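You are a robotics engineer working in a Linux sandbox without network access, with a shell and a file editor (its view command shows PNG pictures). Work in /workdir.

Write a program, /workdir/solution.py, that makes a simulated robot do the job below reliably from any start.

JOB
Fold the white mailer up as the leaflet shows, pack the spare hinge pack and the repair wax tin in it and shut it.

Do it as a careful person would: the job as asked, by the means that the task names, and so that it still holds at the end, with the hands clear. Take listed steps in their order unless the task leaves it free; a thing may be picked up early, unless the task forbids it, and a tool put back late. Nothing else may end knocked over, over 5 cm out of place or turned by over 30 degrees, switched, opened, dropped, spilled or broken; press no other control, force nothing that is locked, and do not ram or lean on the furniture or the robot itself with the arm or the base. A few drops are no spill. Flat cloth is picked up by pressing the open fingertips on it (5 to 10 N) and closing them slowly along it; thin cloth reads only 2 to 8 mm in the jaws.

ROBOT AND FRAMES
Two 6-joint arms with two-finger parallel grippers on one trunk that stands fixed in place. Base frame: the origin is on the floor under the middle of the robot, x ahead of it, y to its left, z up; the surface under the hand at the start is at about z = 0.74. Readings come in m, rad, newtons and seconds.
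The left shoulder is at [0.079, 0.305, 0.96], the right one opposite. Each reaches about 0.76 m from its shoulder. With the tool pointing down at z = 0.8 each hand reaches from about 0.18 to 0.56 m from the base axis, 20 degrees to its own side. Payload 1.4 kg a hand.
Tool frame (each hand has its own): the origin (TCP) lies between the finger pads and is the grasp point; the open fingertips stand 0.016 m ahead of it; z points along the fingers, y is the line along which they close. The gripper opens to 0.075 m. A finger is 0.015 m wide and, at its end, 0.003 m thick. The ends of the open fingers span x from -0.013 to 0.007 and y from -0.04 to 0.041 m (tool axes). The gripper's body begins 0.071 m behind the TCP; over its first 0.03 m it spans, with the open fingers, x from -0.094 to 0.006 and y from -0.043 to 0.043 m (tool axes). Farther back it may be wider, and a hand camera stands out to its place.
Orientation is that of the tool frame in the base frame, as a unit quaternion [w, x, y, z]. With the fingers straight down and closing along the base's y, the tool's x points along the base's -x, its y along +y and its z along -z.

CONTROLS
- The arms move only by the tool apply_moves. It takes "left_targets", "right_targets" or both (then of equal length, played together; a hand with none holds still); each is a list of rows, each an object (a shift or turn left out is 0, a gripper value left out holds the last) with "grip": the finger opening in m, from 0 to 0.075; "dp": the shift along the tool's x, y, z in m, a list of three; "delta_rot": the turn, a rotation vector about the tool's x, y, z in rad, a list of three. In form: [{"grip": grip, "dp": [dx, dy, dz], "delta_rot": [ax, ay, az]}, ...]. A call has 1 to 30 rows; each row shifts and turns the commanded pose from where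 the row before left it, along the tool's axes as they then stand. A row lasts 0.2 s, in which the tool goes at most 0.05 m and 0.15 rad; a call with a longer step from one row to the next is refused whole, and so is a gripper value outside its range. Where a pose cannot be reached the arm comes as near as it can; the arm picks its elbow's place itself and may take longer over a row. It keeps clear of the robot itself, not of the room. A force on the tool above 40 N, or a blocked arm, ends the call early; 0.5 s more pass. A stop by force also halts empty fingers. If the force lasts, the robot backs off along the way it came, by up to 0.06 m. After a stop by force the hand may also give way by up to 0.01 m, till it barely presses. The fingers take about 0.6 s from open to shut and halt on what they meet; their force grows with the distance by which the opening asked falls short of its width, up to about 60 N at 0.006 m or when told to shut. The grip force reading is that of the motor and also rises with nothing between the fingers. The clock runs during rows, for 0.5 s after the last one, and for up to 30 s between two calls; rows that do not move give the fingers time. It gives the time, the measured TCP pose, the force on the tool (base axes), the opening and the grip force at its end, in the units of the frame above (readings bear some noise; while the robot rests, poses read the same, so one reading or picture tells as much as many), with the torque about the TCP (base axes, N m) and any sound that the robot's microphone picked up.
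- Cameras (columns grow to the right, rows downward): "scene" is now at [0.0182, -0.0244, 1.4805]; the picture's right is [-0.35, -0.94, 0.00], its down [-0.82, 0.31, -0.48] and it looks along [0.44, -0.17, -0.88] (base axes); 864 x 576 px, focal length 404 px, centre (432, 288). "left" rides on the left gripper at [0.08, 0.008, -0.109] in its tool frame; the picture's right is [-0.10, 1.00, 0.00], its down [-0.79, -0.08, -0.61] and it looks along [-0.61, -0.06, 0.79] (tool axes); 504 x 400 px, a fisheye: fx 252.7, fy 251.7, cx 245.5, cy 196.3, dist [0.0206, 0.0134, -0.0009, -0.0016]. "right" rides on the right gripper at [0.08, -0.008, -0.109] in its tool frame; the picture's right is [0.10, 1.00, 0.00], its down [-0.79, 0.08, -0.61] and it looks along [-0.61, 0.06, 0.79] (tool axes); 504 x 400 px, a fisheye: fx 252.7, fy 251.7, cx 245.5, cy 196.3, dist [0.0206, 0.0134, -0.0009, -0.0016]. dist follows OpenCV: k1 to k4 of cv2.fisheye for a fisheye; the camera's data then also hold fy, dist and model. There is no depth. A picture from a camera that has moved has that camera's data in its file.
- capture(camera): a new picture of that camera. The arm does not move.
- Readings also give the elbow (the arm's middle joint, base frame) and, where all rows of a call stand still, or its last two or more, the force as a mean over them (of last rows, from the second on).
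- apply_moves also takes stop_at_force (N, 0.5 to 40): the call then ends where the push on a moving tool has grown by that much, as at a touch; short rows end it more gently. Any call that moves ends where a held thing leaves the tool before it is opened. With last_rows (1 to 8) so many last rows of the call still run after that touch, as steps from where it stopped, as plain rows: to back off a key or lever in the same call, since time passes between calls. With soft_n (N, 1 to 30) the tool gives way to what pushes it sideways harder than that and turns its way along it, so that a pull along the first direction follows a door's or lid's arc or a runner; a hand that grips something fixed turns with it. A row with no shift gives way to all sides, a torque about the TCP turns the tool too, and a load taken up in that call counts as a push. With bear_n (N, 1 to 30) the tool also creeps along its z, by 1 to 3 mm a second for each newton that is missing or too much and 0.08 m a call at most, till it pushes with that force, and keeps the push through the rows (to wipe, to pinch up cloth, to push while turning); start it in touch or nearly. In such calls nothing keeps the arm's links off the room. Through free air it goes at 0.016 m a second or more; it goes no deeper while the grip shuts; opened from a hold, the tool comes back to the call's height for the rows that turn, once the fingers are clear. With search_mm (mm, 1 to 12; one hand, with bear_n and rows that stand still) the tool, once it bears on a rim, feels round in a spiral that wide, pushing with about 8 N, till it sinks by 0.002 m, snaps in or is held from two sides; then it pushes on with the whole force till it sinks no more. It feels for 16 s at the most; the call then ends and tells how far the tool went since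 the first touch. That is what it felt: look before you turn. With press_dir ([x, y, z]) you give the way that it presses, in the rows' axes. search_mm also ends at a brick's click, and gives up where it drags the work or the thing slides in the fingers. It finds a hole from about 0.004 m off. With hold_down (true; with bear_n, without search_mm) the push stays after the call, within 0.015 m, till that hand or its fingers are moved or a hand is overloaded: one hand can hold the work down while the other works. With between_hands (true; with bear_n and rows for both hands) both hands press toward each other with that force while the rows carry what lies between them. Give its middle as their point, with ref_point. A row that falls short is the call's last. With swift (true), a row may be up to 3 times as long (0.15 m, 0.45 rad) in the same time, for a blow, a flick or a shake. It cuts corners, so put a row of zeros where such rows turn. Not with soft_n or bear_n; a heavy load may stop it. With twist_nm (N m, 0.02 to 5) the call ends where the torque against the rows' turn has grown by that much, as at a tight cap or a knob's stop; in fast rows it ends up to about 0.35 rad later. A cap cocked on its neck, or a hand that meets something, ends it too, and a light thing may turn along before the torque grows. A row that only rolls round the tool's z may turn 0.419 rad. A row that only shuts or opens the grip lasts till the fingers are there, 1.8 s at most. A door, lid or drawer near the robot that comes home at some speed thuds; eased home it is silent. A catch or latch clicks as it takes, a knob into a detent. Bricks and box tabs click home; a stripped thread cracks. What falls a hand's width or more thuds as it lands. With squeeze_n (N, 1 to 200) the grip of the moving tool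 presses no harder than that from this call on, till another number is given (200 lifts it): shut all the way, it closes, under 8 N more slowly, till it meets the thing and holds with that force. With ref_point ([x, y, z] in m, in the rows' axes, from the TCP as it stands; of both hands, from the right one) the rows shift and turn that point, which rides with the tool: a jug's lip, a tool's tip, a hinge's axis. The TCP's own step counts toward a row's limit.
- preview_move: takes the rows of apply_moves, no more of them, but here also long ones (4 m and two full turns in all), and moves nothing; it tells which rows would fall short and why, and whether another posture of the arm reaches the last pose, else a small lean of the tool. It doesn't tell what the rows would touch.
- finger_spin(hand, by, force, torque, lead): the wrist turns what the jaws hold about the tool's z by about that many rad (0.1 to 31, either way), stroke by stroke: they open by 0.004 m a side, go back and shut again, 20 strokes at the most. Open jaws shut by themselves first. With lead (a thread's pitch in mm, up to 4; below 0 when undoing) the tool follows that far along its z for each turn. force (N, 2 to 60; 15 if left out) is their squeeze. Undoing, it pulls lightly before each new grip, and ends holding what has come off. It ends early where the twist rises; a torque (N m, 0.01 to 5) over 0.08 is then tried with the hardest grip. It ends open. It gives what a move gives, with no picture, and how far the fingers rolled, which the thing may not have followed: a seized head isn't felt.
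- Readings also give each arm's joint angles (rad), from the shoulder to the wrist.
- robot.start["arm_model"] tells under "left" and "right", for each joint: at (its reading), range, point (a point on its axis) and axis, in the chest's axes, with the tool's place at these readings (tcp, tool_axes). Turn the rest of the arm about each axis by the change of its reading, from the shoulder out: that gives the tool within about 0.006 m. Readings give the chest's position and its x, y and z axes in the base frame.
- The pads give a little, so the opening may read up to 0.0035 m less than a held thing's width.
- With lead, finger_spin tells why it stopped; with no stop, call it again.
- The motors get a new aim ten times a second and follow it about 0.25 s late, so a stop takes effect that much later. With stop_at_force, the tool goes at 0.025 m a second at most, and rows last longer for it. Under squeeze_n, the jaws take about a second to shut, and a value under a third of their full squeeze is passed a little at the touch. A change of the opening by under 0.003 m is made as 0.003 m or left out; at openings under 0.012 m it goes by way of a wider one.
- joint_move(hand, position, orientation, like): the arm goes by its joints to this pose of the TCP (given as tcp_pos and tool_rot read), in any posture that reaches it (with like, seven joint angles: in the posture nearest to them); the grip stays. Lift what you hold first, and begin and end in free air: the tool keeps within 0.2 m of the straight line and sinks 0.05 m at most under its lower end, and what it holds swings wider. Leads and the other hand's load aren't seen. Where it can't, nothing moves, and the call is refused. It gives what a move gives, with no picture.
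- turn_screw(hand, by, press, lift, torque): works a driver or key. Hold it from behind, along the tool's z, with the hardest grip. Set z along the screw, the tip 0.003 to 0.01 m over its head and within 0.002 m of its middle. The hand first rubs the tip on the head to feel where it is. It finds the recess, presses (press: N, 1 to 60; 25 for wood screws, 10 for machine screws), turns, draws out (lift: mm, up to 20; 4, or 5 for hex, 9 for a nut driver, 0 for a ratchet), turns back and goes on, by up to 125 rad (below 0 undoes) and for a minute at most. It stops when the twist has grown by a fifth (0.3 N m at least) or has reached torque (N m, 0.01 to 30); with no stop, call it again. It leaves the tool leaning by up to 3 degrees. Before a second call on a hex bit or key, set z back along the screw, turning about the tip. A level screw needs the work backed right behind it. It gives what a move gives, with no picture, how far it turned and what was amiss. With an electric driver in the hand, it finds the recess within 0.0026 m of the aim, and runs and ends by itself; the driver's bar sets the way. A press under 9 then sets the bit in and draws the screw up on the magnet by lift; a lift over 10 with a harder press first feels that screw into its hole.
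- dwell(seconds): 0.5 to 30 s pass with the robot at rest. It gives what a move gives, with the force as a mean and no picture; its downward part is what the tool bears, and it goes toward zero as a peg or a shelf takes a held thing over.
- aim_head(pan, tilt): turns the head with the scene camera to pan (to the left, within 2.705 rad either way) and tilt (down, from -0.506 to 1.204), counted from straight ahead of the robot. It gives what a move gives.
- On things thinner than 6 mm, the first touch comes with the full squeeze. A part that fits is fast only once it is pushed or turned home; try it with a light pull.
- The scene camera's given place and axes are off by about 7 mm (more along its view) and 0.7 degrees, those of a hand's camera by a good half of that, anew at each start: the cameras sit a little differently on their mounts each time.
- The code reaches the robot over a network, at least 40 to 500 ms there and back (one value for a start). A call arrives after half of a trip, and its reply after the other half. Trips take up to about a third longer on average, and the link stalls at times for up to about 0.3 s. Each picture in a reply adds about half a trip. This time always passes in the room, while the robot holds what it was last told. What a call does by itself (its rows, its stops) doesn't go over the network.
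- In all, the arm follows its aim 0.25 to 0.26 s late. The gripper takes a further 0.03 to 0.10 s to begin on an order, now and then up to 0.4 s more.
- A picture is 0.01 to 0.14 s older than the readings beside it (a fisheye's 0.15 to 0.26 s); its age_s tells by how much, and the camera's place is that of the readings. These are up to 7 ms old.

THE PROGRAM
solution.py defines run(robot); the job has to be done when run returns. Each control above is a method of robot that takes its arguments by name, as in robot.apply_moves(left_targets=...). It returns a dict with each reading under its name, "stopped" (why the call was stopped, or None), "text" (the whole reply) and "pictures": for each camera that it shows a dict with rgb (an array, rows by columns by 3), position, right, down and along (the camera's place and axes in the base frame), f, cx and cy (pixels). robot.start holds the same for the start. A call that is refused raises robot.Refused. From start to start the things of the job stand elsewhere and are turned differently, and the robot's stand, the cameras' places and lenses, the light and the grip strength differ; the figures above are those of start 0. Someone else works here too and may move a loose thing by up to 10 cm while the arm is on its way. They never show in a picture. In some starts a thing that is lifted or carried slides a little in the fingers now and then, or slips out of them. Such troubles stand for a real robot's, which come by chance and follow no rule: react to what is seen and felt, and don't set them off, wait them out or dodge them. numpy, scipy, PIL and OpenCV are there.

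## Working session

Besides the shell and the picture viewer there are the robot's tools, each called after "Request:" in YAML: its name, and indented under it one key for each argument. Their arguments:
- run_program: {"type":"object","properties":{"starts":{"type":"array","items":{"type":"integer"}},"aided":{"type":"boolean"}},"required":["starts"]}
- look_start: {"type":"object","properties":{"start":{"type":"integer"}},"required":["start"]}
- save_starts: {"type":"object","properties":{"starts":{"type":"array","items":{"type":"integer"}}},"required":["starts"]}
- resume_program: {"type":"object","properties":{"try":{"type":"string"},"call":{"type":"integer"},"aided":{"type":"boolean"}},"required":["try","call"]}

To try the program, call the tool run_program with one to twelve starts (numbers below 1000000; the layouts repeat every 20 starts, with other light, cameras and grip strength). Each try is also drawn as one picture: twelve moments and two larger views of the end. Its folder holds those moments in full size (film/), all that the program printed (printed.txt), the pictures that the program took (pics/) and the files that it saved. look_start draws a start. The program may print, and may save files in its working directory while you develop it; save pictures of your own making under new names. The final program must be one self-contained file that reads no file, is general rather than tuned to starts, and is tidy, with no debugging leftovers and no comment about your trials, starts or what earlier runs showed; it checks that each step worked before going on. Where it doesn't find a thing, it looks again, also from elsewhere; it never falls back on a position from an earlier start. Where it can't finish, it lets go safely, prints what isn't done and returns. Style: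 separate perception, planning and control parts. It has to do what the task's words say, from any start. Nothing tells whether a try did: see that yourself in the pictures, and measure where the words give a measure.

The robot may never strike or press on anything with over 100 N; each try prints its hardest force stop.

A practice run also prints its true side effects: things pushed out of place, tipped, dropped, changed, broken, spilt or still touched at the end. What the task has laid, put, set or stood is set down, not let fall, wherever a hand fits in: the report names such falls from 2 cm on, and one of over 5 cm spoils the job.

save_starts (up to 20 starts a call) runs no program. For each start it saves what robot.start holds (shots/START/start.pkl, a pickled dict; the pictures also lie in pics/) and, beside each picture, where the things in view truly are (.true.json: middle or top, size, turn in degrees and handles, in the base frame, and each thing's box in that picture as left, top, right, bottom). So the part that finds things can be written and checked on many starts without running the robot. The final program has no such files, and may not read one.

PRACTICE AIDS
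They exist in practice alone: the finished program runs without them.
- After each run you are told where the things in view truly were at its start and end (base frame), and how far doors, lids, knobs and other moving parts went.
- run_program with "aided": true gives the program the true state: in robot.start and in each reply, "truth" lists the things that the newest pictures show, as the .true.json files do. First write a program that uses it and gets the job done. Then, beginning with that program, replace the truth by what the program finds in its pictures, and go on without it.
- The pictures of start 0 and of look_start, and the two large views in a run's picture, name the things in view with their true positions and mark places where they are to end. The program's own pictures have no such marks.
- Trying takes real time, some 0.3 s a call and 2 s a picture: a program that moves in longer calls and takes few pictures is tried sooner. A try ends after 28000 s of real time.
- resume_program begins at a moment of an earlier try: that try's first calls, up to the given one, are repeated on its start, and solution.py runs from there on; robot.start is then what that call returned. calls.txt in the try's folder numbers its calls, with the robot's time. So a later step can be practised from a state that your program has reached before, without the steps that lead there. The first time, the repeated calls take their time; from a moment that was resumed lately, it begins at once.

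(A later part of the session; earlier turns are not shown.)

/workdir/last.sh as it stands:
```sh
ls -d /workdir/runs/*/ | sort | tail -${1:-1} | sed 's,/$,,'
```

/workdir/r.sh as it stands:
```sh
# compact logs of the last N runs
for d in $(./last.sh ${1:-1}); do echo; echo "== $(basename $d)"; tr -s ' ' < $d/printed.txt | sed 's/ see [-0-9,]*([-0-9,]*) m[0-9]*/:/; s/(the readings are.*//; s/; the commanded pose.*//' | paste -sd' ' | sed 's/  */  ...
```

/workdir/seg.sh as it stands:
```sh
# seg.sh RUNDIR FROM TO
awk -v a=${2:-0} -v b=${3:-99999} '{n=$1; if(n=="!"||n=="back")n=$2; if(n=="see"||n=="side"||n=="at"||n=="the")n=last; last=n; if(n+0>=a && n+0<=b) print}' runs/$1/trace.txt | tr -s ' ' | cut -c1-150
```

Request:
run_program:
  starts: [14,15,23,28,33,24]
  aided: true

```text
start 14: the program ran to its end; ended at 1995 s after 932 calls; force stops 0; side effects: none; picture: runs/083_start14/film.png
truly, at the start (base frame, m): white mailer middle [0.422, -0.21, 0.741], turned 33.0 degrees; spare hinge pack middle [0.293, 0.168, 0.75], turned 178.0 degrees; white mailer inside top [0.42, -0.207, 0.743], turned 33.0 degrees; repair wax tin middle [0.321, -0.449, 0.749], turned 129.0 degrees; white mailer lid middle [0.316, -0.045, 0.741], turned to 0.0 degrees (shut 90.0, open 0.0); white mailer left lid wing middle [0.213, -0.109, 0.741], turned to 0.0 degrees (shut 90.0, open 0.0); white mailer tuck flap middle [0.265, 0.034, 0.741], turned to -0.0 degrees (shut 90.0, open 0.0); white mailer back wall middle [0.368, -0.127, 0.741], turned to -0.0 degrees (shut 90.0, open 0.0); white mailer left front ear middle [0.361, -0.365, 0.741], turned to -0.0 degrees (shut 90.0, open 0.0); white mailer left back ear middle [0.256, -0.201, 0.741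], turned to 0.0 degrees (shut 90.0, open 0.0); white mailer left wall top middle [0.273, -0.306, 0.741], turned to 0.0 degrees (shut 90.0, open 0.0); white mailer left inner wall middle [0.243, -0.325, 0.741], turned to 0.0 degrees (shut 90.0, open 0.0); white mailer left outer wall middle [0.303, -0.286, 0.741], turned to 0.0 degrees (shut 90.0, open 0.0); white mailer right lid wing middle [0.417, 0.022, 0.741], turned to 0.0 degrees (shut 90.0, open 0.0); white mailer right back ear middle [0.483, -0.055, 0.741], turned to 0.0 degrees (shut 90.0, open 0.0); white mailer front wall middle [0.475, -0.293, 0.741], turned to 0.0 degrees (shut 90.0, open 0.0)
truly, at the end (base frame, m): white mailer middle [0.39, -0.006, 0.741], turned -91.0 degrees; spare hinge pack middle [0.389, 0.031, 0.753], turned 178.0 degrees; white mailer right wall top middle [0.388, -0.111, 0.807], turned to 88.7 degrees (shut 90.0, open 0.0)
truly, parts that move: white mailer lid turns from 90 (shut) to 0 (open) degrees: 0 at the start, -2.4 to 91.4 on the way, 91.4 at the end; white mailer left lid wing turns from 90 (shut) to 0 (open) degrees: 0 at the start, 0 to 168.3 on the way, 91 at the end; white mailer tuck flap turns from 90 (shut) to 0 (open) degrees: -0 at the start, -0 to 110.9 on the way, 88.2 at the end; white mailer back wall turns from 90 (shut) to 0 (open) degrees: -0 at the start, -0 to 147.6 on the way, 90.7 at the end; white mailer left front ear turns from 90 (shut) to 0 (open) degrees: -0 at the start, -36.9 to 170.5 on the way, 89.6 at the end; white mailer left back ear turns from 90 (shut) to 0 (open) degrees: 0 at the start, -25.8 to 172 on the way, 89.6 at the end; white mailer left wall top turns from 90 (shut) to 0 (open) degrees: 0 at the start, -0.4 to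 99.1 on the way, 93.5 at the end; white mailer left inner wall turns from 90 (shut) to 0 (open) degrees: 0 at the start, -0.1 to 107.1 on the way, 85.8 at the end

start 15: the program ran to its end; ended at 1755 s after 821 calls; force stops 0; side effects: none; picture: runs/083_start15/film.png
truly, at the start (base frame, m): white mailer middle [0.412, -0.143, 0.741], turned -120.0 degrees; spare hinge pack middle [0.57, 0.234, 0.75], turned -9.0 degrees; white mailer inside top [0.415, -0.145, 0.743], turned -120.0 degrees; repair wax tin middle [0.539, -0.463, 0.749], turned 162.0 degrees; white mailer right inner wall middle [0.306, -0.326, 0.741], turned to 0.0 degrees (shut 90.0, open 0.0); white mailer right wall top middle [0.324, -0.296, 0.741], turned to 0.0 degrees (shut 90.0, open 0.0); white mailer right outer wall middle [0.342, -0.265, 0.741], turned to 0.0 degrees (shut 90.0, open 0.0); white mailer right back ear middle [0.429, -0.308, 0.741], turned to 0.0 degrees (shut 90.0, open 0.0); white mailer right front ear middle [0.26, -0.211, 0.741], turned to -0.0 degrees (shut 90.0, open 0.0); white mailer right lid wing middle [0.523, -0.347, 0.741], turned to 0.0 degrees (shut 90.0, open 0.0)
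truly, at the end (base frame, m): white mailer middle [0.397, -0.01, 0.741], turned -91.0 degrees; spare hinge pack middle [0.399, 0.029, 0.753], turned -2.0 degrees; white mailer right wall top middle [0.396, -0.115, 0.807], turned to 89.5 degrees (shut 90.0, open 0.0); white mailer right outer wall middle [0.396, -0.118, 0.774], turned to 89.6 degrees (shut 90.0, open 0.0); white mailer right inner wall middle [0.396, -0.111, 0.775], turned to 89.9 degrees (shut 90.0, open 0.0); white mailer right lid wing middle [0.396, -0.107, 0.78], turned to 89.7 degrees (shut 90.0, open 0.0)
truly, parts that move: white mailer right inner wall turns from 90 (shut) to 0 (open) degrees: 0 at the start, 0 to 108.3 on the way, 89.9 at the end; white mailer right wall top turns from 90 (shut) to 0 (open) degrees: 0 at the start, 0 to 99.3 on the way, 89.5 at the end; white mailer right outer wall turns from 90 (shut) to 0 (open) degrees: 0 at the start, -7.7 to 90.4 on the way, 89.6 at the end; white mailer right back ear turns from 90 (shut) to 0 (open) degrees: 0 at the start, -29.5 to 171.6 on the way, 89.6 at the end; white mailer right front ear turns from 90 (shut) to 0 (open) degrees: -0 at the start, -65.8 to 171.2 on the way, 89.6 at the end; white mailer right lid wing turns from 90 (shut) to 0 (open) degrees: 0 at the start, 0 to 170 on the way, 89.7 at the end; white mailer front wall turns from 90 (shut) to 0 (open) degrees: 0 at the start, 0 to 157.8 on the way, 89.4 at the end; white mailer back wall turns from 90 (shut) to 0 (open) degrees: -0 at the start, -0 to 148.6 on the way, 90.6 at the end

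start 23: the program ran to its end; ended at 1675 s after 775 calls; force stops 0; side effects: none; picture: runs/083_start23/film.png
truly, at the start (base frame, m): white mailer middle [0.368, 0.092, 0.741], turned -108.0 degrees; spare hinge pack middle [0.538, 0.346, 0.75], turned 157.0 degrees; white mailer inside top [0.372, 0.09, 0.743], turned -108.0 degrees; repair wax tin middle [0.377, -0.23, 0.749], turned 2.0 degrees; white mailer right front ear middle [0.233, -0.006, 0.741], turned to -0.0 degrees (shut 90.0, open 0.0); white mailer right outer wall middle [0.324, -0.042, 0.741], turned to 0.0 degrees (shut 90.0, open 0.0); white mailer right wall top middle [0.313, -0.076, 0.741], turned to 0.0 degrees (shut 90.0, open 0.0); white mailer right inner wall middle [0.301, -0.11, 0.741], turned to 0.0 degrees (shut 90.0, open 0.0); white mailer front wall middle [0.274, 0.123, 0.741], turned to 0.0 degrees (shut 90.0, open 0.0); white mailer right back ear middle [0.419, -0.067, 0.741], turned to 0.0 degrees (shut 90.0, open 0.0); white mailer back wall middle [0.462, 0.061, 0.741], turned to -0.0 degrees (shut 90.0, open 0.0); white mailer right lid wing middle [0.518, -0.086, 0.741], turned to 0.0 degrees (shut 90.0, open 0.0); white mailer left front ear middle [0.317, 0.25, 0.741], turned to -0.0 degrees (shut 90.0, open 0.0); white mailer left outer wall middle [0.412, 0.226, 0.741], turned to 0.0 degrees (shut 90.0, open 0.0); white mailer left inner wall middle [0.434, 0.293, 0.741], turned to 0.0 degrees (shut 90.0, open 0.0); white mailer lid middle [0.555, 0.03, 0.741], turned to 0.0 degrees (shut 90.0, open 0.0)
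truly, at the end (base frame, m): white mailer middle [0.394, 0.001, 0.741], turned -92.0 degrees; spare hinge pack middle [0.398, 0.039, 0.753], turned 177.0 degrees
truly, parts that move: white mailer right front ear turns from 90 (shut) to 0 (open) degrees: -0 at the start, -59.3 to 171.4 on the way, 89.6 at the end; white mailer right outer wall turns from 90 (shut) to 0 (open) degrees: 0 at the start, -5.2 to 90.5 on the way, 89.6 at the end; white mailer right wall top turns from 90 (shut) to 0 (open) degrees: 0 at the start, 0 to 99 on the way, 89.6 at the end; white mailer right inner wall turns from 90 (shut) to 0 (open) degrees: 0 at the start, 0 to 105.9 on the way, 89.8 at the end; white mailer front wall turns from 90 (shut) to 0 (open) degrees: 0 at the start, 0 to 155.9 on the way, 89.6 at the end; white mailer right back ear turns from 90 (shut) to 0 (open) degrees: 0 at the start, -27.9 to 171.4 on the way, 89.6 at the end; white mailer back wall turns from 90 (shut) to 0 (open) degrees: -0 at the start, -0 to 147.8 on the way, 90.7 at the end; white mailer right lid wing turns from 90 (shut) to 0 (open) degrees: 0 at the start, 0 to 167.5 on the way, 89.1 at the end

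start 28: the program ran to its end; ended at 2166 s after 940 calls; force stops 0; side effects: none; picture: runs/083_start28/film.png
truly, at the start (base frame, m): white mailer middle [0.391, -0.033, 0.741], turned 129.0 degrees; spare hinge pack middle [0.477, 0.303, 0.75], turned -29.0 degrees; white mailer inside top [0.387, -0.036, 0.743], turned 129.0 degrees; repair wax tin middle [0.433, -0.363, 0.749], turned -72.0 degrees; white mailer right wall top middle [0.28, 0.105, 0.741], turned to 0.0 degrees (shut 90.0, open 0.0); white mailer right outer wall middle [0.303, 0.077, 0.741], turned to 0.0 degrees (shut 90.0, open 0.0); white mailer left back ear middle [0.398, -0.2, 0.741], turned to 0.0 degrees (shut 90.0, open 0.0); white mailer right inner wall middle [0.258, 0.132, 0.741], turned to 0.0 degrees (shut 90.0, open 0.0); white mailer right front ear middle [0.383, 0.133, 0.741], turned to -0.0 degrees (shut 90.0, open 0.0); white mailer back wall middle [0.313, -0.095, 0.741], turned to -0.0 degrees (shut 90.0, open 0.0); white mailer left lid wing middle [0.312, -0.252, 0.741], turned to 0.0 degrees (shut 90.0, open 0.0); white mailer left outer wall middle [0.479, -0.143, 0.741], turned to 0.0 degrees (shut 90.0, open 0.0); white mailer lid middle [0.237, -0.156, 0.741], turned to -0.0 degrees (shut 90.0, open 0.0); white mailer left wall top middle [0.501, -0.171, 0.741], turned to 0.0 degrees (shut 90.0, open 0.0); white mailer right back ear middle [0.23, 0.011, 0.741], turned to 0.0 degrees (shut 90.0, open 0.0); white mailer left inner wall middle [0.523, -0.199, 0.741], turned to 0.0 degrees (shut 90.0, open 0.0)
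truly, at the end (base frame, m): white mailer middle [0.387, -0.005, 0.741], turned -91.0 degrees; spare hinge pack middle [0.392, 0.032, 0.753], turned -1.0 degrees; white mailer right wall top middle [0.385, -0.111, 0.806], turned to 90.5 degrees (shut 90.0, open 0.0); white mailer right outer wall middle [0.385, -0.114, 0.774], turned to 89.6 degrees (shut 90.0, open 0.0)
truly, parts that move: white mailer right wall top turns from 90 (shut) to 0 (open) degrees: 0 at the start, -0.1 to 99.1 on the way, 90.5 at the end; white mailer right outer wall turns from 90 (shut) to 0 (open) degrees: 0 at the start, -7 to 90.5 on the way, 89.6 at the end; white mailer left back ear turns from 90 (shut) to 0 (open) degrees: 0 at the start, -32.6 to 172 on the way, 89.6 at the end; white mailer right inner wall turns from 90 (shut) to 0 (open) degrees: 0 at the start, 0 to 106.5 on the way, 88.9 at the end; white mailer right front ear turns from 90 (shut) to 0 (open) degrees: -0 at the start, -58.2 to 171.8 on the way, 89.6 at the end; white mailer back wall turns from 90 (shut) to 0 (open) degrees: -0 at the start, -0 to 150 on the way, 90.5 at the end; white mailer left lid wing turns from 90 (shut) to 0 (open) degrees: 0 at the start, 0 to 169.2 on the way, 91.1 at the end; white mailer left outer wall turns from 90 (shut) to 0 (open) degrees: 0 at the start, -0.4 to 90.4 on the way, 89.6 at the end

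start 33: the program ran to its end; ended at 1767 s after 815 calls; force stops 0; side effects: none; picture: runs/083_start33/film.png
truly, at the start (base frame, m): white mailer middle [0.469, -0.043, 0.741], turned 52.0 degrees; spare hinge pack middle [0.49, 0.465, 0.75], turned 46.0 degrees; white mailer inside top [0.466, -0.04, 0.743], turned 52.0 degrees; repair wax tin middle [0.55, -0.351, 0.749], turned -79.0 degrees; white mailer left wall top middle [0.36, -0.182, 0.741], turned to 0.0 degrees (shut 90.0, open 0.0); white mailer left outer wall middle [0.382, -0.154, 0.741], turned to 0.0 degrees (shut 90.0, open 0.0); white mailer left inner wall middle [0.338, -0.21, 0.741], turned to 0.0 degrees (shut 90.0, open 0.0); white mailer left back ear middle [0.309, -0.089, 0.741], turned to 0.0 degrees (shut 90.0, open 0.0); white mailer left front ear middle [0.463, -0.209, 0.741], turned to -0.0 degrees (shut 90.0, open 0.0); white mailer back wall middle [0.391, 0.018, 0.741], turned to -0.0 degrees (shut 90.0, open 0.0); white mailer left lid wing middle [0.239, -0.016, 0.741], turned to 0.0 degrees (shut 90.0, open 0.0); white mailer front wall middle [0.547, -0.104, 0.741], turned to 0.0 degrees (shut 90.0, open 0.0); white mailer lid middle [0.314, 0.078, 0.741], turned to -0.0 degrees (shut 90.0, open 0.0); white mailer right outer wall middle [0.556, 0.068, 0.741], turned to 0.0 degrees (shut 90.0, open 0.0); white mailer right back ear middle [0.475, 0.124, 0.741], turned to 0.0 degrees (shut 90.0, open 0.0); white mailer right front ear middle [0.629, 0.003, 0.741], turned to -0.0 degrees (shut 90.0, open 0.0)
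truly, at the end (base frame, m): white mailer middle [0.392, 0.0, 0.741], turned -89.0 degrees; spare hinge pack middle [0.392, 0.041, 0.753], turned 2.0 degrees
truly, parts that move: white mailer left wall top turns from 90 (shut) to 0 (open) degrees: 0 at the start, -0.4 to 98.3 on the way, 92.9 at the end; white mailer left outer wall turns from 90 (shut) to 0 (open) degrees: 0 at the start, -1.1 to 90.4 on the way, 89.6 at the end; white mailer left inner wall turns from 90 (shut) to 0 (open) degrees: 0 at the start, 0 to 107 on the way, 86.4 at the end; white mailer left back ear turns from 90 (shut) to 0 (open) degrees: 0 at the start, -28.1 to 170.5 on the way, 89.6 at the end; white mailer left front ear turns from 90 (shut) to 0 (open) degrees: -0 at the start, -70.1 to 172 on the way, 89.6 at the end; white mailer back wall turns from 90 (shut) to 0 (open) degrees: -0 at the start, -0 to 148.9 on the way, 90.5 at the end; white mailer left lid wing turns from 90 (shut) to 0 (open) degrees: 0 at the start, 0 to 168.8 on the way, 89.9 at the end; white mailer front wall turns from 90 (shut) to 0 (open) degrees: 0 at the start, 0 to 158.7 on the way, 89.7 at the end

start 24: the program ran to its end; ended at 2308 s after 952 calls; force stops 0; side effects: none; picture: runs/083_start24/film.png
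truly, at the start (base frame, m): white mailer middle [0.494, -0.126, 0.741], turned 156.0 degrees; spare hinge pack middle [0.384, 0.162, 0.75], turned -70.0 degrees; white mailer inside top [0.492, -0.13, 0.743], turned 156.0 degrees; repair wax tin middle [0.49, -0.499, 0.749], turned 114.0 degrees; white mailer right inner wall middle [0.301, -0.038, 0.741], turned to 0.0 degrees (shut 90.0, open 0.0); white mailer right wall top middle [0.333, -0.053, 0.741], turned to 0.0 degrees (shut 90.0, open 0.0); white mailer right outer wall middle [0.366, -0.068, 0.741], turned to 0.0 degrees (shut 90.0, open 0.0); white mailer right front ear middle [0.412, 0.019, 0.741], turned to -0.0 degrees (shut 90.0, open 0.0); white mailer right back ear middle [0.331, -0.159, 0.741], turned to 0.0 degrees (shut 90.0, open 0.0); white mailer tuck flap middle [0.374, -0.39, 0.741], turned to -0.0 degrees (shut 90.0, open 0.0); white mailer front wall middle [0.535, -0.036, 0.741], turned to 0.0 degrees (shut 90.0, open 0.0); white mailer right lid wing middle [0.302, -0.256, 0.741], turned to 0.0 degrees (shut 90.0, open 0.0); white mailer back wall middle [0.453, -0.216, 0.741], turned to -0.0 degrees (shut 90.0, open 0.0); white mailer lid middle [0.413, -0.305, 0.741], turned to 0.0 degrees (shut 90.0, open 0.0); white mailer left lid wing middle [0.523, -0.356, 0.741], turned to 0.0 degrees (shut 90.0, open 0.0); white mailer left front ear middle [0.657, -0.093, 0.741], turned to -0.0 degrees (shut 90.0, open 0.0)
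truly, at the end (base frame, m): white mailer middle [0.376, -0.004, 0.741], turned -90.0 degrees; spare hinge pack middle [0.407, 0.428, 0.75], turned -27.0 degrees; white mailer inside top [0.38, -0.004, 0.743], turned -90.0 degrees; repair wax tin middle [0.409, -0.436, 0.749], turned 116.0 degrees; white mailer left inner wall middle [0.377, 0.208, 0.742], turned to 0.1 degrees (shut 90.0, open 0.0); white mailer left wall top middle [0.377, 0.172, 0.742], turned to -0.2 degrees (shut 90.0, open 0.0); white mailer right wall top middle [0.376, -0.153, 0.796], turned to 34.0 degrees (shut 90.0, open 0.0); white mailer right inner wall middle [0.376, -0.123, 0.81], turned to 75.5 degrees (shut 90.0, open 0.0); white mailer left outer wall middle [0.377, 0.137, 0.742], turned to 0.2 degrees (shut 90.0, open 0.0); white mailer right outer wall middle [0.376, -0.133, 0.767], turned to 52.1 degrees (shut 90.0, open 0.0); white mailer left front ear middle [0.34, 0.099, 0.773], turned to 93.5 degrees (shut 90.0, open 0.0); white mailer right front ear middle [0.339, -0.109, 0.773], turned to 89.8 degrees (shut 90.0, open 0.0); white mailer right lid wing middle [0.444, -0.121, 0.874], turned to 38.1 degrees (shut 90.0, open 0.0); white mailer left lid wing middle [0.46, 0.117, 0.872], turned to 1.0 degrees (shut 90.0, open 0.0)
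truly, parts that move: white mailer right inner wall turns from 90 (shut) to 0 (open) degrees: 0 at the start, -0.1 to 128.5 on the way, 75.5 at the end; white mailer right wall top turns from 90 (shut) to 0 (open) degrees: 0 at the start, -8.2 to 60.8 on the way, 34 at the end; white mailer right outer wall turns from 90 (shut) to 0 (open) degrees: 0 at the start, -7 to 91.2 on the way, 52.1 at the end; white mailer right front ear turns from 90 (shut) to 0 (open) degrees: -0 at the start, -70.7 to 172 on the way, 89.8 at the end; white mailer right back ear turns from 90 (shut) to 0 (open) degrees: 0 at the start, -31.7 to 169.7 on the way, 87.2 at the end; white mailer tuck flap turns from 90 (shut) to 0 (open) degrees: -0 at the start, -0 to -0 on the way, -0 at the end; white mailer front wall turns from 90 (shut) to 0 (open) degrees: 0 at the start, 0 to 159 on the way, 89.7 at the end; white mailer right lid wing turns from 90 (shut) to 0 (open) degrees: 0 at the start, 0 to 89.3 on the way, 38.1 at the end
```

```bash
cd /workdir; sh r.sh 6
```

```text
== 083_start14
: 240 r lift_wall front : F14 rfe12(15) 270 r front_wall : F83 rfe-12 lfe-21 306 l HFW : F83 320 r lift_wall back : O23 B22 rbe12(15) 351 r back_wall : O0 B83 rbe-2 lbe-8 383 l HFW : F83 B80 397 r back_ear 168 : B80 rw13 rbe28 419 r back_ear : B75 rbe88 444 l HFW : F83 458 r front_ear 168 : B74 rfe91 480 l back_ear 168 : B83 lw6 lbe27 502 l HFW : F83 520 l back_ear : B66 lbe97 543 l front_ear 168 : B67 lfe96 565 l SBW : B84 577 r lift : ro7 rt14 600 l SBW : B84 612 r roll ! 636 CLICK : ro88 rt85(80) ri22 647 r seat : ro88 ri21 : 659 l lift : lo5 lt14(16) 683 l roll ! 702 CLICK : lo88 lt52 li45 715 l seat : lo88 li45 : 730 pack left 730 l HFW : F89 : at [-33. -2. 13.] 179.0 0 769 pack right : at [45.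 2. 12.] 159.0 0 788 l wing 170 : lw92 822 r wing 170 : rw89 860 r bend_tuck 83 : T40 885 r shut_lid : L59 T108 side L91 T78 {'lid': 91, 'tuck': 0} END 932 t1995 @390,-6,741,-91 

== 083_start15
: 179 r lift_wall front : F14 rfe13(18) 210 r front_wall : F88 rfe-31 lfe-34(-32) 245 l HFW : F88 259 r lift_wall back : O20 B16 L4 rbe6(16) 291 r back_wall : O0 B80 L1 rw2 rbe-2(-4) lbe-3 322 r back_wall : B85 rbe-3 lbe-8 354 l HFW : F89 rfe-31 367 r back_ear 168 : B75 rbe91 390 r front_ear 168 : B75 rfe90(91) 411 l back_ear 168 : B70 lbe92 433 l front_ear 168 : B69 lfe97 455 l SBW : B87 468 r lift : ro7 rt14 492 r roll ! 517 CLICK : B88 ro88 rt84(80) ri15 528 r seat : ro88 rt84(90) ri15(90) : 542 l lift : lo5 lt15 566 l roll ! 586 CLICK : lo88 lt53 li42 600 l seat : lo88 li45 : 613 pack left ! 621 stopped in row 7 (left hand): the held thing left the tool a move was cut short: stopped in row 7 (left hand): the held thing left the tool : : at [-33. 1. 13.] -2.0 0 650 pack right : at [48. 6. 12.] -179.0 0 673 l wing 170 : lw92 710 r wing 170 : rw91 748 r bend_tuck 83 : T41 772 r shut_lid : L61 T108 side L90 T75 {'lid': 92, 'tuck': 88} END 821 t1755 @397,-10,741,-91 

== 083_start23
: 123 r lift_wall front : F12 rfe12(15) 155 r front_wall : F88 rfe-32 lfe-33 190 l HFW : F87 203 r lift_wall back the right hand's jaws stand at 0.0 mm : B-0 rbe8 231 r lift_wall back : O23 F84 B23 rbe13 263 r back_wall : O0 B84 rbe-3 lbe-7 296 l HFW : F88 309 r back_ear 168 : B72 rbe91 332 r front_ear 168 : B73 rfe-4 353 r front_ear : B73 rfe96 375 l back_ear 168 : B73 lbe96 399 l front_ear 168 : B73 lfe99 421 l SBW : B85 433 r lift : ro5 rt14 456 r roll : ro88 rt84 ri36 490 r seat ! 494 CLICK : B88 ro89 ri33 : 502 l lift : lo6 lt15 526 l roll ! 550 CLICK : lo87 lt84 li3 562 l seat : lo87 li3 : 574 pack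 left 574 l HFW : F90 : at [-40. 3. 13.] 179.0 0 609 pack right : at [41. 5. 12.] -10.0 0 628 l wing 170 : lw89 668 r wing 170 : rw89 706 r bend_tuck 83 : T39 729 r shut_lid : L66 T108 side L90 T75 {'lid': 91, 'tuck': 88} END 775 t1675 @394,1,741,-92 

== 083_start24
: 228 r lift_wall front : F14 rfe13 257 r front_wall : F90 rfe-34 lfe-36 298 l HFW : F90 311 r lift_wall back : O20 B14 L7 lfe-31(-35) 343 r back_wall : O0 B82 L2 rbe-2(-4) lw3 lbe-5 375 r back_wall : B87 rbe-3 lbe-10 408 l HFW : F89 423 r back_ear 168 : B85 rbe31 446 r back_ear : B79 rw13 rbe31 468 l HFW : F89 481 r back_ear : B72 rbe91 506 r front_ear 168 : B72 rfe94 528 l back_ear 168 : B75 lbe99 550 l front_ear 168 : B75 lfe102 571 l SBW : B90 582 r lift : ro9 rt13 606 r roll the right hand is held back by 35 mm : rbe88 ro51(55) rt52(20) ri33(59) 631 r roll the right hand is held back by 36 mm : ro51(57) rt52(4) ri48(64) 654 r roll the right hand is held back by 34 mm : B79 rbe86 ro51(57) rt51(4) ri24(64) 676 l SBW : B84 ro45 rt50(3) ri24(64) 688 l HFW : F90 rw29 ro39(44) rt48(3) ri24(64) 700 r roll the right hand is held back by 39 mm : B78 rbe90 ro49(56) rt53(4) ri26(67) 724 l SBW : B82 ro42 rt52(3) ri26(65) lbe91 735 l SBW : B84 ro36 rt49(3) ri25(64) 746 r roll the right hand is held back by 34 mm : B77 ro44 rt52(3) ri23(64) 771 l SBW : B83 ro39 rt50(3) ri22(64) lbe97 782 l SBW : B89 rt49(3) ri21(64) 793 l HFW : F90 rt49(3) ri23(64) lfe106(94) 806 r roll the right hand is held back by 32 mm : B83 ro50(58) rt78(4) ri3(70) lfe106(94) lbe90 830 l SBW : B80 rw39 ro40 rt75(3) ri4(67) 841 l SBW : B82 rw32 ro35 rt73(3) ri3(66) 852 r roll the right hand is held back by 31 mm : rbe82 ro48 rt53(3) ri22(65) 874 l SBW : B83 rw28 rbe87 ro42 rt51(3) ri22(65) 885 r roll ! 900 stopped in row 3 (right hand): the held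 thing left the tool : ro49(52) rt53(34) ri58(76) lfe105(94) 918 r roll ! 934 stopped in row 3 (right hand): the held thing left the tool : rw37(38) ro49(52) rt49(34) ri64(76) lfe106(94) TROUBLE 952 the right side's tabs didn't click home 

== 083_start28
: 250 r lift_wall front : F13 rfe15(17) 279 r front_wall : F87 rfe-31 lfe-33 316 l HFW : F87 332 r lift_wall back the right hand's jaws stand at 0.0 mm : B-0 rbe8 359 r lift_wall back : O23 F83 B23 rbe14(17) 390 r back_wall : O0 B82 rbe-3 lbe-6 421 r back_wall : B87 rbe-4 lbe-12 454 l HFW : F88 468 r back_ear 168 : B87 rbe26 490 r back_ear : B76 rbe92 514 r front_ear 168 : B76 rfe93 537 l back_ear 168 : B73 lbe93 562 l front_ear 168 : B73 lfe96(92) 583 l SBW : B88 lfe96(92) 595 r lift : ro8 rt14 lfe96(92) 620 r roll ! 641 CLICK : ro88 rt85(80) ri21 lfe96(92) 653 r seat : ro88 rt85(91) ri21 lfe96(92) : lfe96(92) 665 l lift : lfe97(92) lo3 lt15 li5 690 l roll ! 713 CLICK : lo88 lt54(81) li48 726 l seat : lo88(90) lt54(91) li48 : 739 pack left : at [-36. 4. 13.] 4.0 0 758 pack right : at [41. 4. 12.] -59.0 0 778 l wing 170 : lw92 817 l HFW : F90 831 r wing 170 : rw92 870 r bend_tuck 83 : B92 T35 895 r shut_lid : L58 T108 side L90 T75 {'lid': 92, 'tuck': 88} END 940 t2166 @387,-5,741,-91 

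== 083_start33
: 217 r lift_wall front : F14 rfe13(17) 248 r front_wall : F90 rfe-33 lfe-35 287 l HFW : F89 299 r lift_wall back : B24 329 r back_wall : B85 rbe-5 lbe-11 361 l HFW : F89 373 r back_ear 168 : B75 rbe90 396 r front_ear 168 : B75 rfe95 419 l back_ear 168 : B73 lbe99 445 l front_ear 168 : B73 lfe97 466 l SBW : B85 477 r lift : ro6 rt14 501 l HFW : F88 514 r roll ! 534 CLICK : B88 ro89 rt82 ri18 546 r seat : ro89 ri18 : 558 l lift : lo6 lt15 li4 584 l roll : lo88 lt48 li43 617 l seat ! 621 CLICK : lfe96(90) lo88 lt46(90) li42 : 629 pack left : at [-40. 1. 13.] 0.0 0 653 pack right : at [42. 1. 12.] -74.0 0 675 l wing 170 : lw92 711 r wing 170 : rw92 747 r bend_tuck 83 : T42 771 r shut_lid : L58 T108 side L91 T78 {'lid': 92, 'tuck': 0} END 815 t1767 @392,1,741,-89 
```

```bash
cd /workdir && sh seg.sh 083_start24 571 675 | grep -v " l\[" | cut -c1-110; echo; sh seg.sh 083_start24 885 917 | grep -v " l\[" | cut -c1-110; sh seg.sh 083_start28 620 640 | grep -v " l\[" | cut -c1-110
```

```text
571 l straighten_back_wall
 see 394,-1,-91(-0,0,-1) m63 B90?
582 r lift_side
 590 m0 r[276,-9,75] m[4,-4,-3] P[0,0,0] F[0,-1,2] w0.0 g44 
 592 m1 r[272,-5,26] m[1,0,0] P[0,0,0] F[1,1,2] w0.0 g43 
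 593 m2 r[231,-6,17] m[0,-1,-1] P[0,0,0] F[1,4,-2] w0.0 g44 
 594 m3 r[177,2,106] m[0,7,8] P[-1,0,1] F[2,4,1] w25.5 g0 
 595 m4 r[262,-5,57] m[-1,0,0] P[0,0,0] F[-2,-4,0] w0.0 g41 
 see 395,0,-91(-0,-1,-1) m53 ro9? rt13
606 r roll_side
 614 m0 r[274,-9,81] m[3,-4,-3] P[0,0,0] F[0,1,1] w0.0 g42 
 616 m1 r[272,-4,32] m[1,1,0] P[0,0,0] F[0,0,2] w0.0 g42 
 617 m2 r[232,-6,22] m[2,-1,-1] P[0,0,0] F[3,3,-2] w0.0 g41 
 618 m3 r[113,-3,122] m[-3,2,2] P[-1,0,0] F[3,-4,1] w68.2 g0 
 619 m4 r[62,-5,69] m[6,0,0] P[-1,0,-3] F[4,0,8] w68.2 g0 
 620 m5 r[60,-1,59] m[1,4,16] P[0,0,-2] F[3,-4,17] w54.1 g0 
 621 m6 r[70,-2,53] m[-2,3,35] P[0,0,0] F[4,-11,32] w44.4 g28 
 see 397,-2,-90(0,-1,-0) m45 rbe88? ro51(55) rt52(20) ri33(59)
631 r roll_side
 639 m0 r[174,-7,93] m[1,-2,-1] P[0,0,0] F[0,1,2] w70.2 g0 
 641 m1 r[156,-4,52] m[0,1,0] P[0,0,0] F[1,0,3] w70.2 g0 
 642 m2 r[112,-5,58] m[2,0,0] P[-3,0,0] F[6,-4,3] w72.2 g11 
 643 m3 r[108,-4,59] m[-1,1,1] P[-2,0,0] F[5,-2,1] w62.3 g56 
 644 m4 r[62,-5,52] m[-10,0,34] P[0,0,0] F[1,-11,27] w60.7 g48 
 see 398,-4,-90(-0,-1,-0) m42 ro51(57) rt52(4) ri48(64)
654 r roll_side
 662 m0 r[172,-7,94] m[-1,-2,0] P[0,0,0] F[-1,1,2] w71.9 g0 
 663 m1 r[157,-6,52] m[1,-1,0] P[0,0,0] F[0,1,3] w71.9 g0 
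 664 m2 r[114,-8,57] m[4,-3,-1] P[-3,0,0] F[4,-2,-4] w73.0 g8 
 665 m3 r[108,-7,60] m[-2,-2,2] P[-2,0,0] F[4,-4,3] w65.1 g56 
 666 m4 r[80,-6,51] m[7,-1,33] P[0,0,0] F[2,-10,32] w65.1 g56 
 see 400,-5,-90(1,-1,0) m61 B79? rbe86? ro51(57) rt51(4) ri24(64)

885 r roll_side
 893 m0 r[178,-10,151] m[1,-5,-2] P[0,0,0] F[0,1,2] w71.9 g0 
 894 m1 r[178,-5,101] m[0,0,0] P[0,0,0] F[-1,1,2] w71.9 g0 
 895 m2 r[139,-6,92] m[1,-1,-1] P[0,0,0] F[2,-4,0] w69.1 g0 
 896 m3 r[52,-9,79] m[-7,-4,-5] P[-2,0,-3] F[4,-4,0] w68.9 g0 
 897 m4 r[54,-9,63] m[-1,-4,-6] P[-1,0,-3] F[0,1,2] w68.9 g0 
 898 m5 r[62,-8,39] m[3,-3,-4] P[0,0,-2] F[0,1,3] w53.9 g0 
 899 m6 r[72,-5,21] m[0,0,3] P[0,0,0] F[-1,0,3] w39.6 g1 
 ! 900 stopped in row 3 (right hand): the held thing left the tool; the commanded pose is now the measured one
 901 m7 r[95,-4,17] m[1,1,5] P[0,0,0] F[4,-4,4] w31.0 g2 
 903 m0 r[103,-5,14] m[-2,0,1] P[0,0,0] F[-3,3,-1] w8.6 g29 
 904 m1 r[104,-6,19] m[-2,-1,0] P[0,0,0] F[0,0,-3] w11.9 g1 
 905 m2 r[105,-7,19] m[0,-2,0] P[0,0,0] F[1,-1,0] w9.0 g10 
 906 m3 r[105,-11,14] m[0,-6,-3] P[0,0,-8] F[0,-2,8] w9.0 g9 
 907 m4 r[106,-13,9] m[0,-8,-6] P[0,0,-16] F[-1,0,17] w9.2 g11 
 908 m5 r[106,-10,10] m[0,-5,-5] P[0,0,-4] F[0,-1,8] w9.0 g10 
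 909 m6 r[109,-8,15] m[-3,-3,0] P[0,0,0] F[-2,2,-2] w75.0 g0 
 see 387,-3,-89(-0,0,-1) m67 ro49(52) rt53(34) ri58(76) lfe105(94)
620 r roll_side
 629 m0 r[272,-14,79] m[2,-9,-4] P[0,0,0] F[0,-2,1] w0.0 g45 
 630 m1 r[272,-5,32] m[2,0,1] P[0,0,0] F[0,0,2] w0.0 g46 
 631 m2 r[231,-6,25] m[0,-1,2] P[0,0,0] F[3,3,-1] w0.0 g46 
 632 m3 r[112,-3,123] m[-3,2,4] P[-1,0,0] F[3,-3,0] w71.0 g0 
 633 m4 r[55,-5,67] m[-1,0,-2] P[-1,0,-3] F[-1,1,3] w68.1 g0 
 634 m5 r[61,-5,44] m[2,0,1] P[0,0,-2] F[0,0,4] w54.0 g0 
 635 m6 r[72,-2,24] m[-1,3,6] P[0,0,0] F[0,0,6] w39.6 g2 
 636 m7 r[95,0,18] m[1,6,6] P[0,0,0] F[3,-3,5] w30.3 g2 
 638 m0 r[99,-1,18] m[-6,4,6] P[0,0,0] F[-4,3,-1] w8.9 g32 
 639 m1 r[104,-6,20] m[-2,-1,1] P[0,0,0] F[-1,0,-3] w11.8 g0 
 640 m2 r[104,-6,20] m[-2,-1,1] P[0,0,0] F[0,0,0] w9.2 g11 
```

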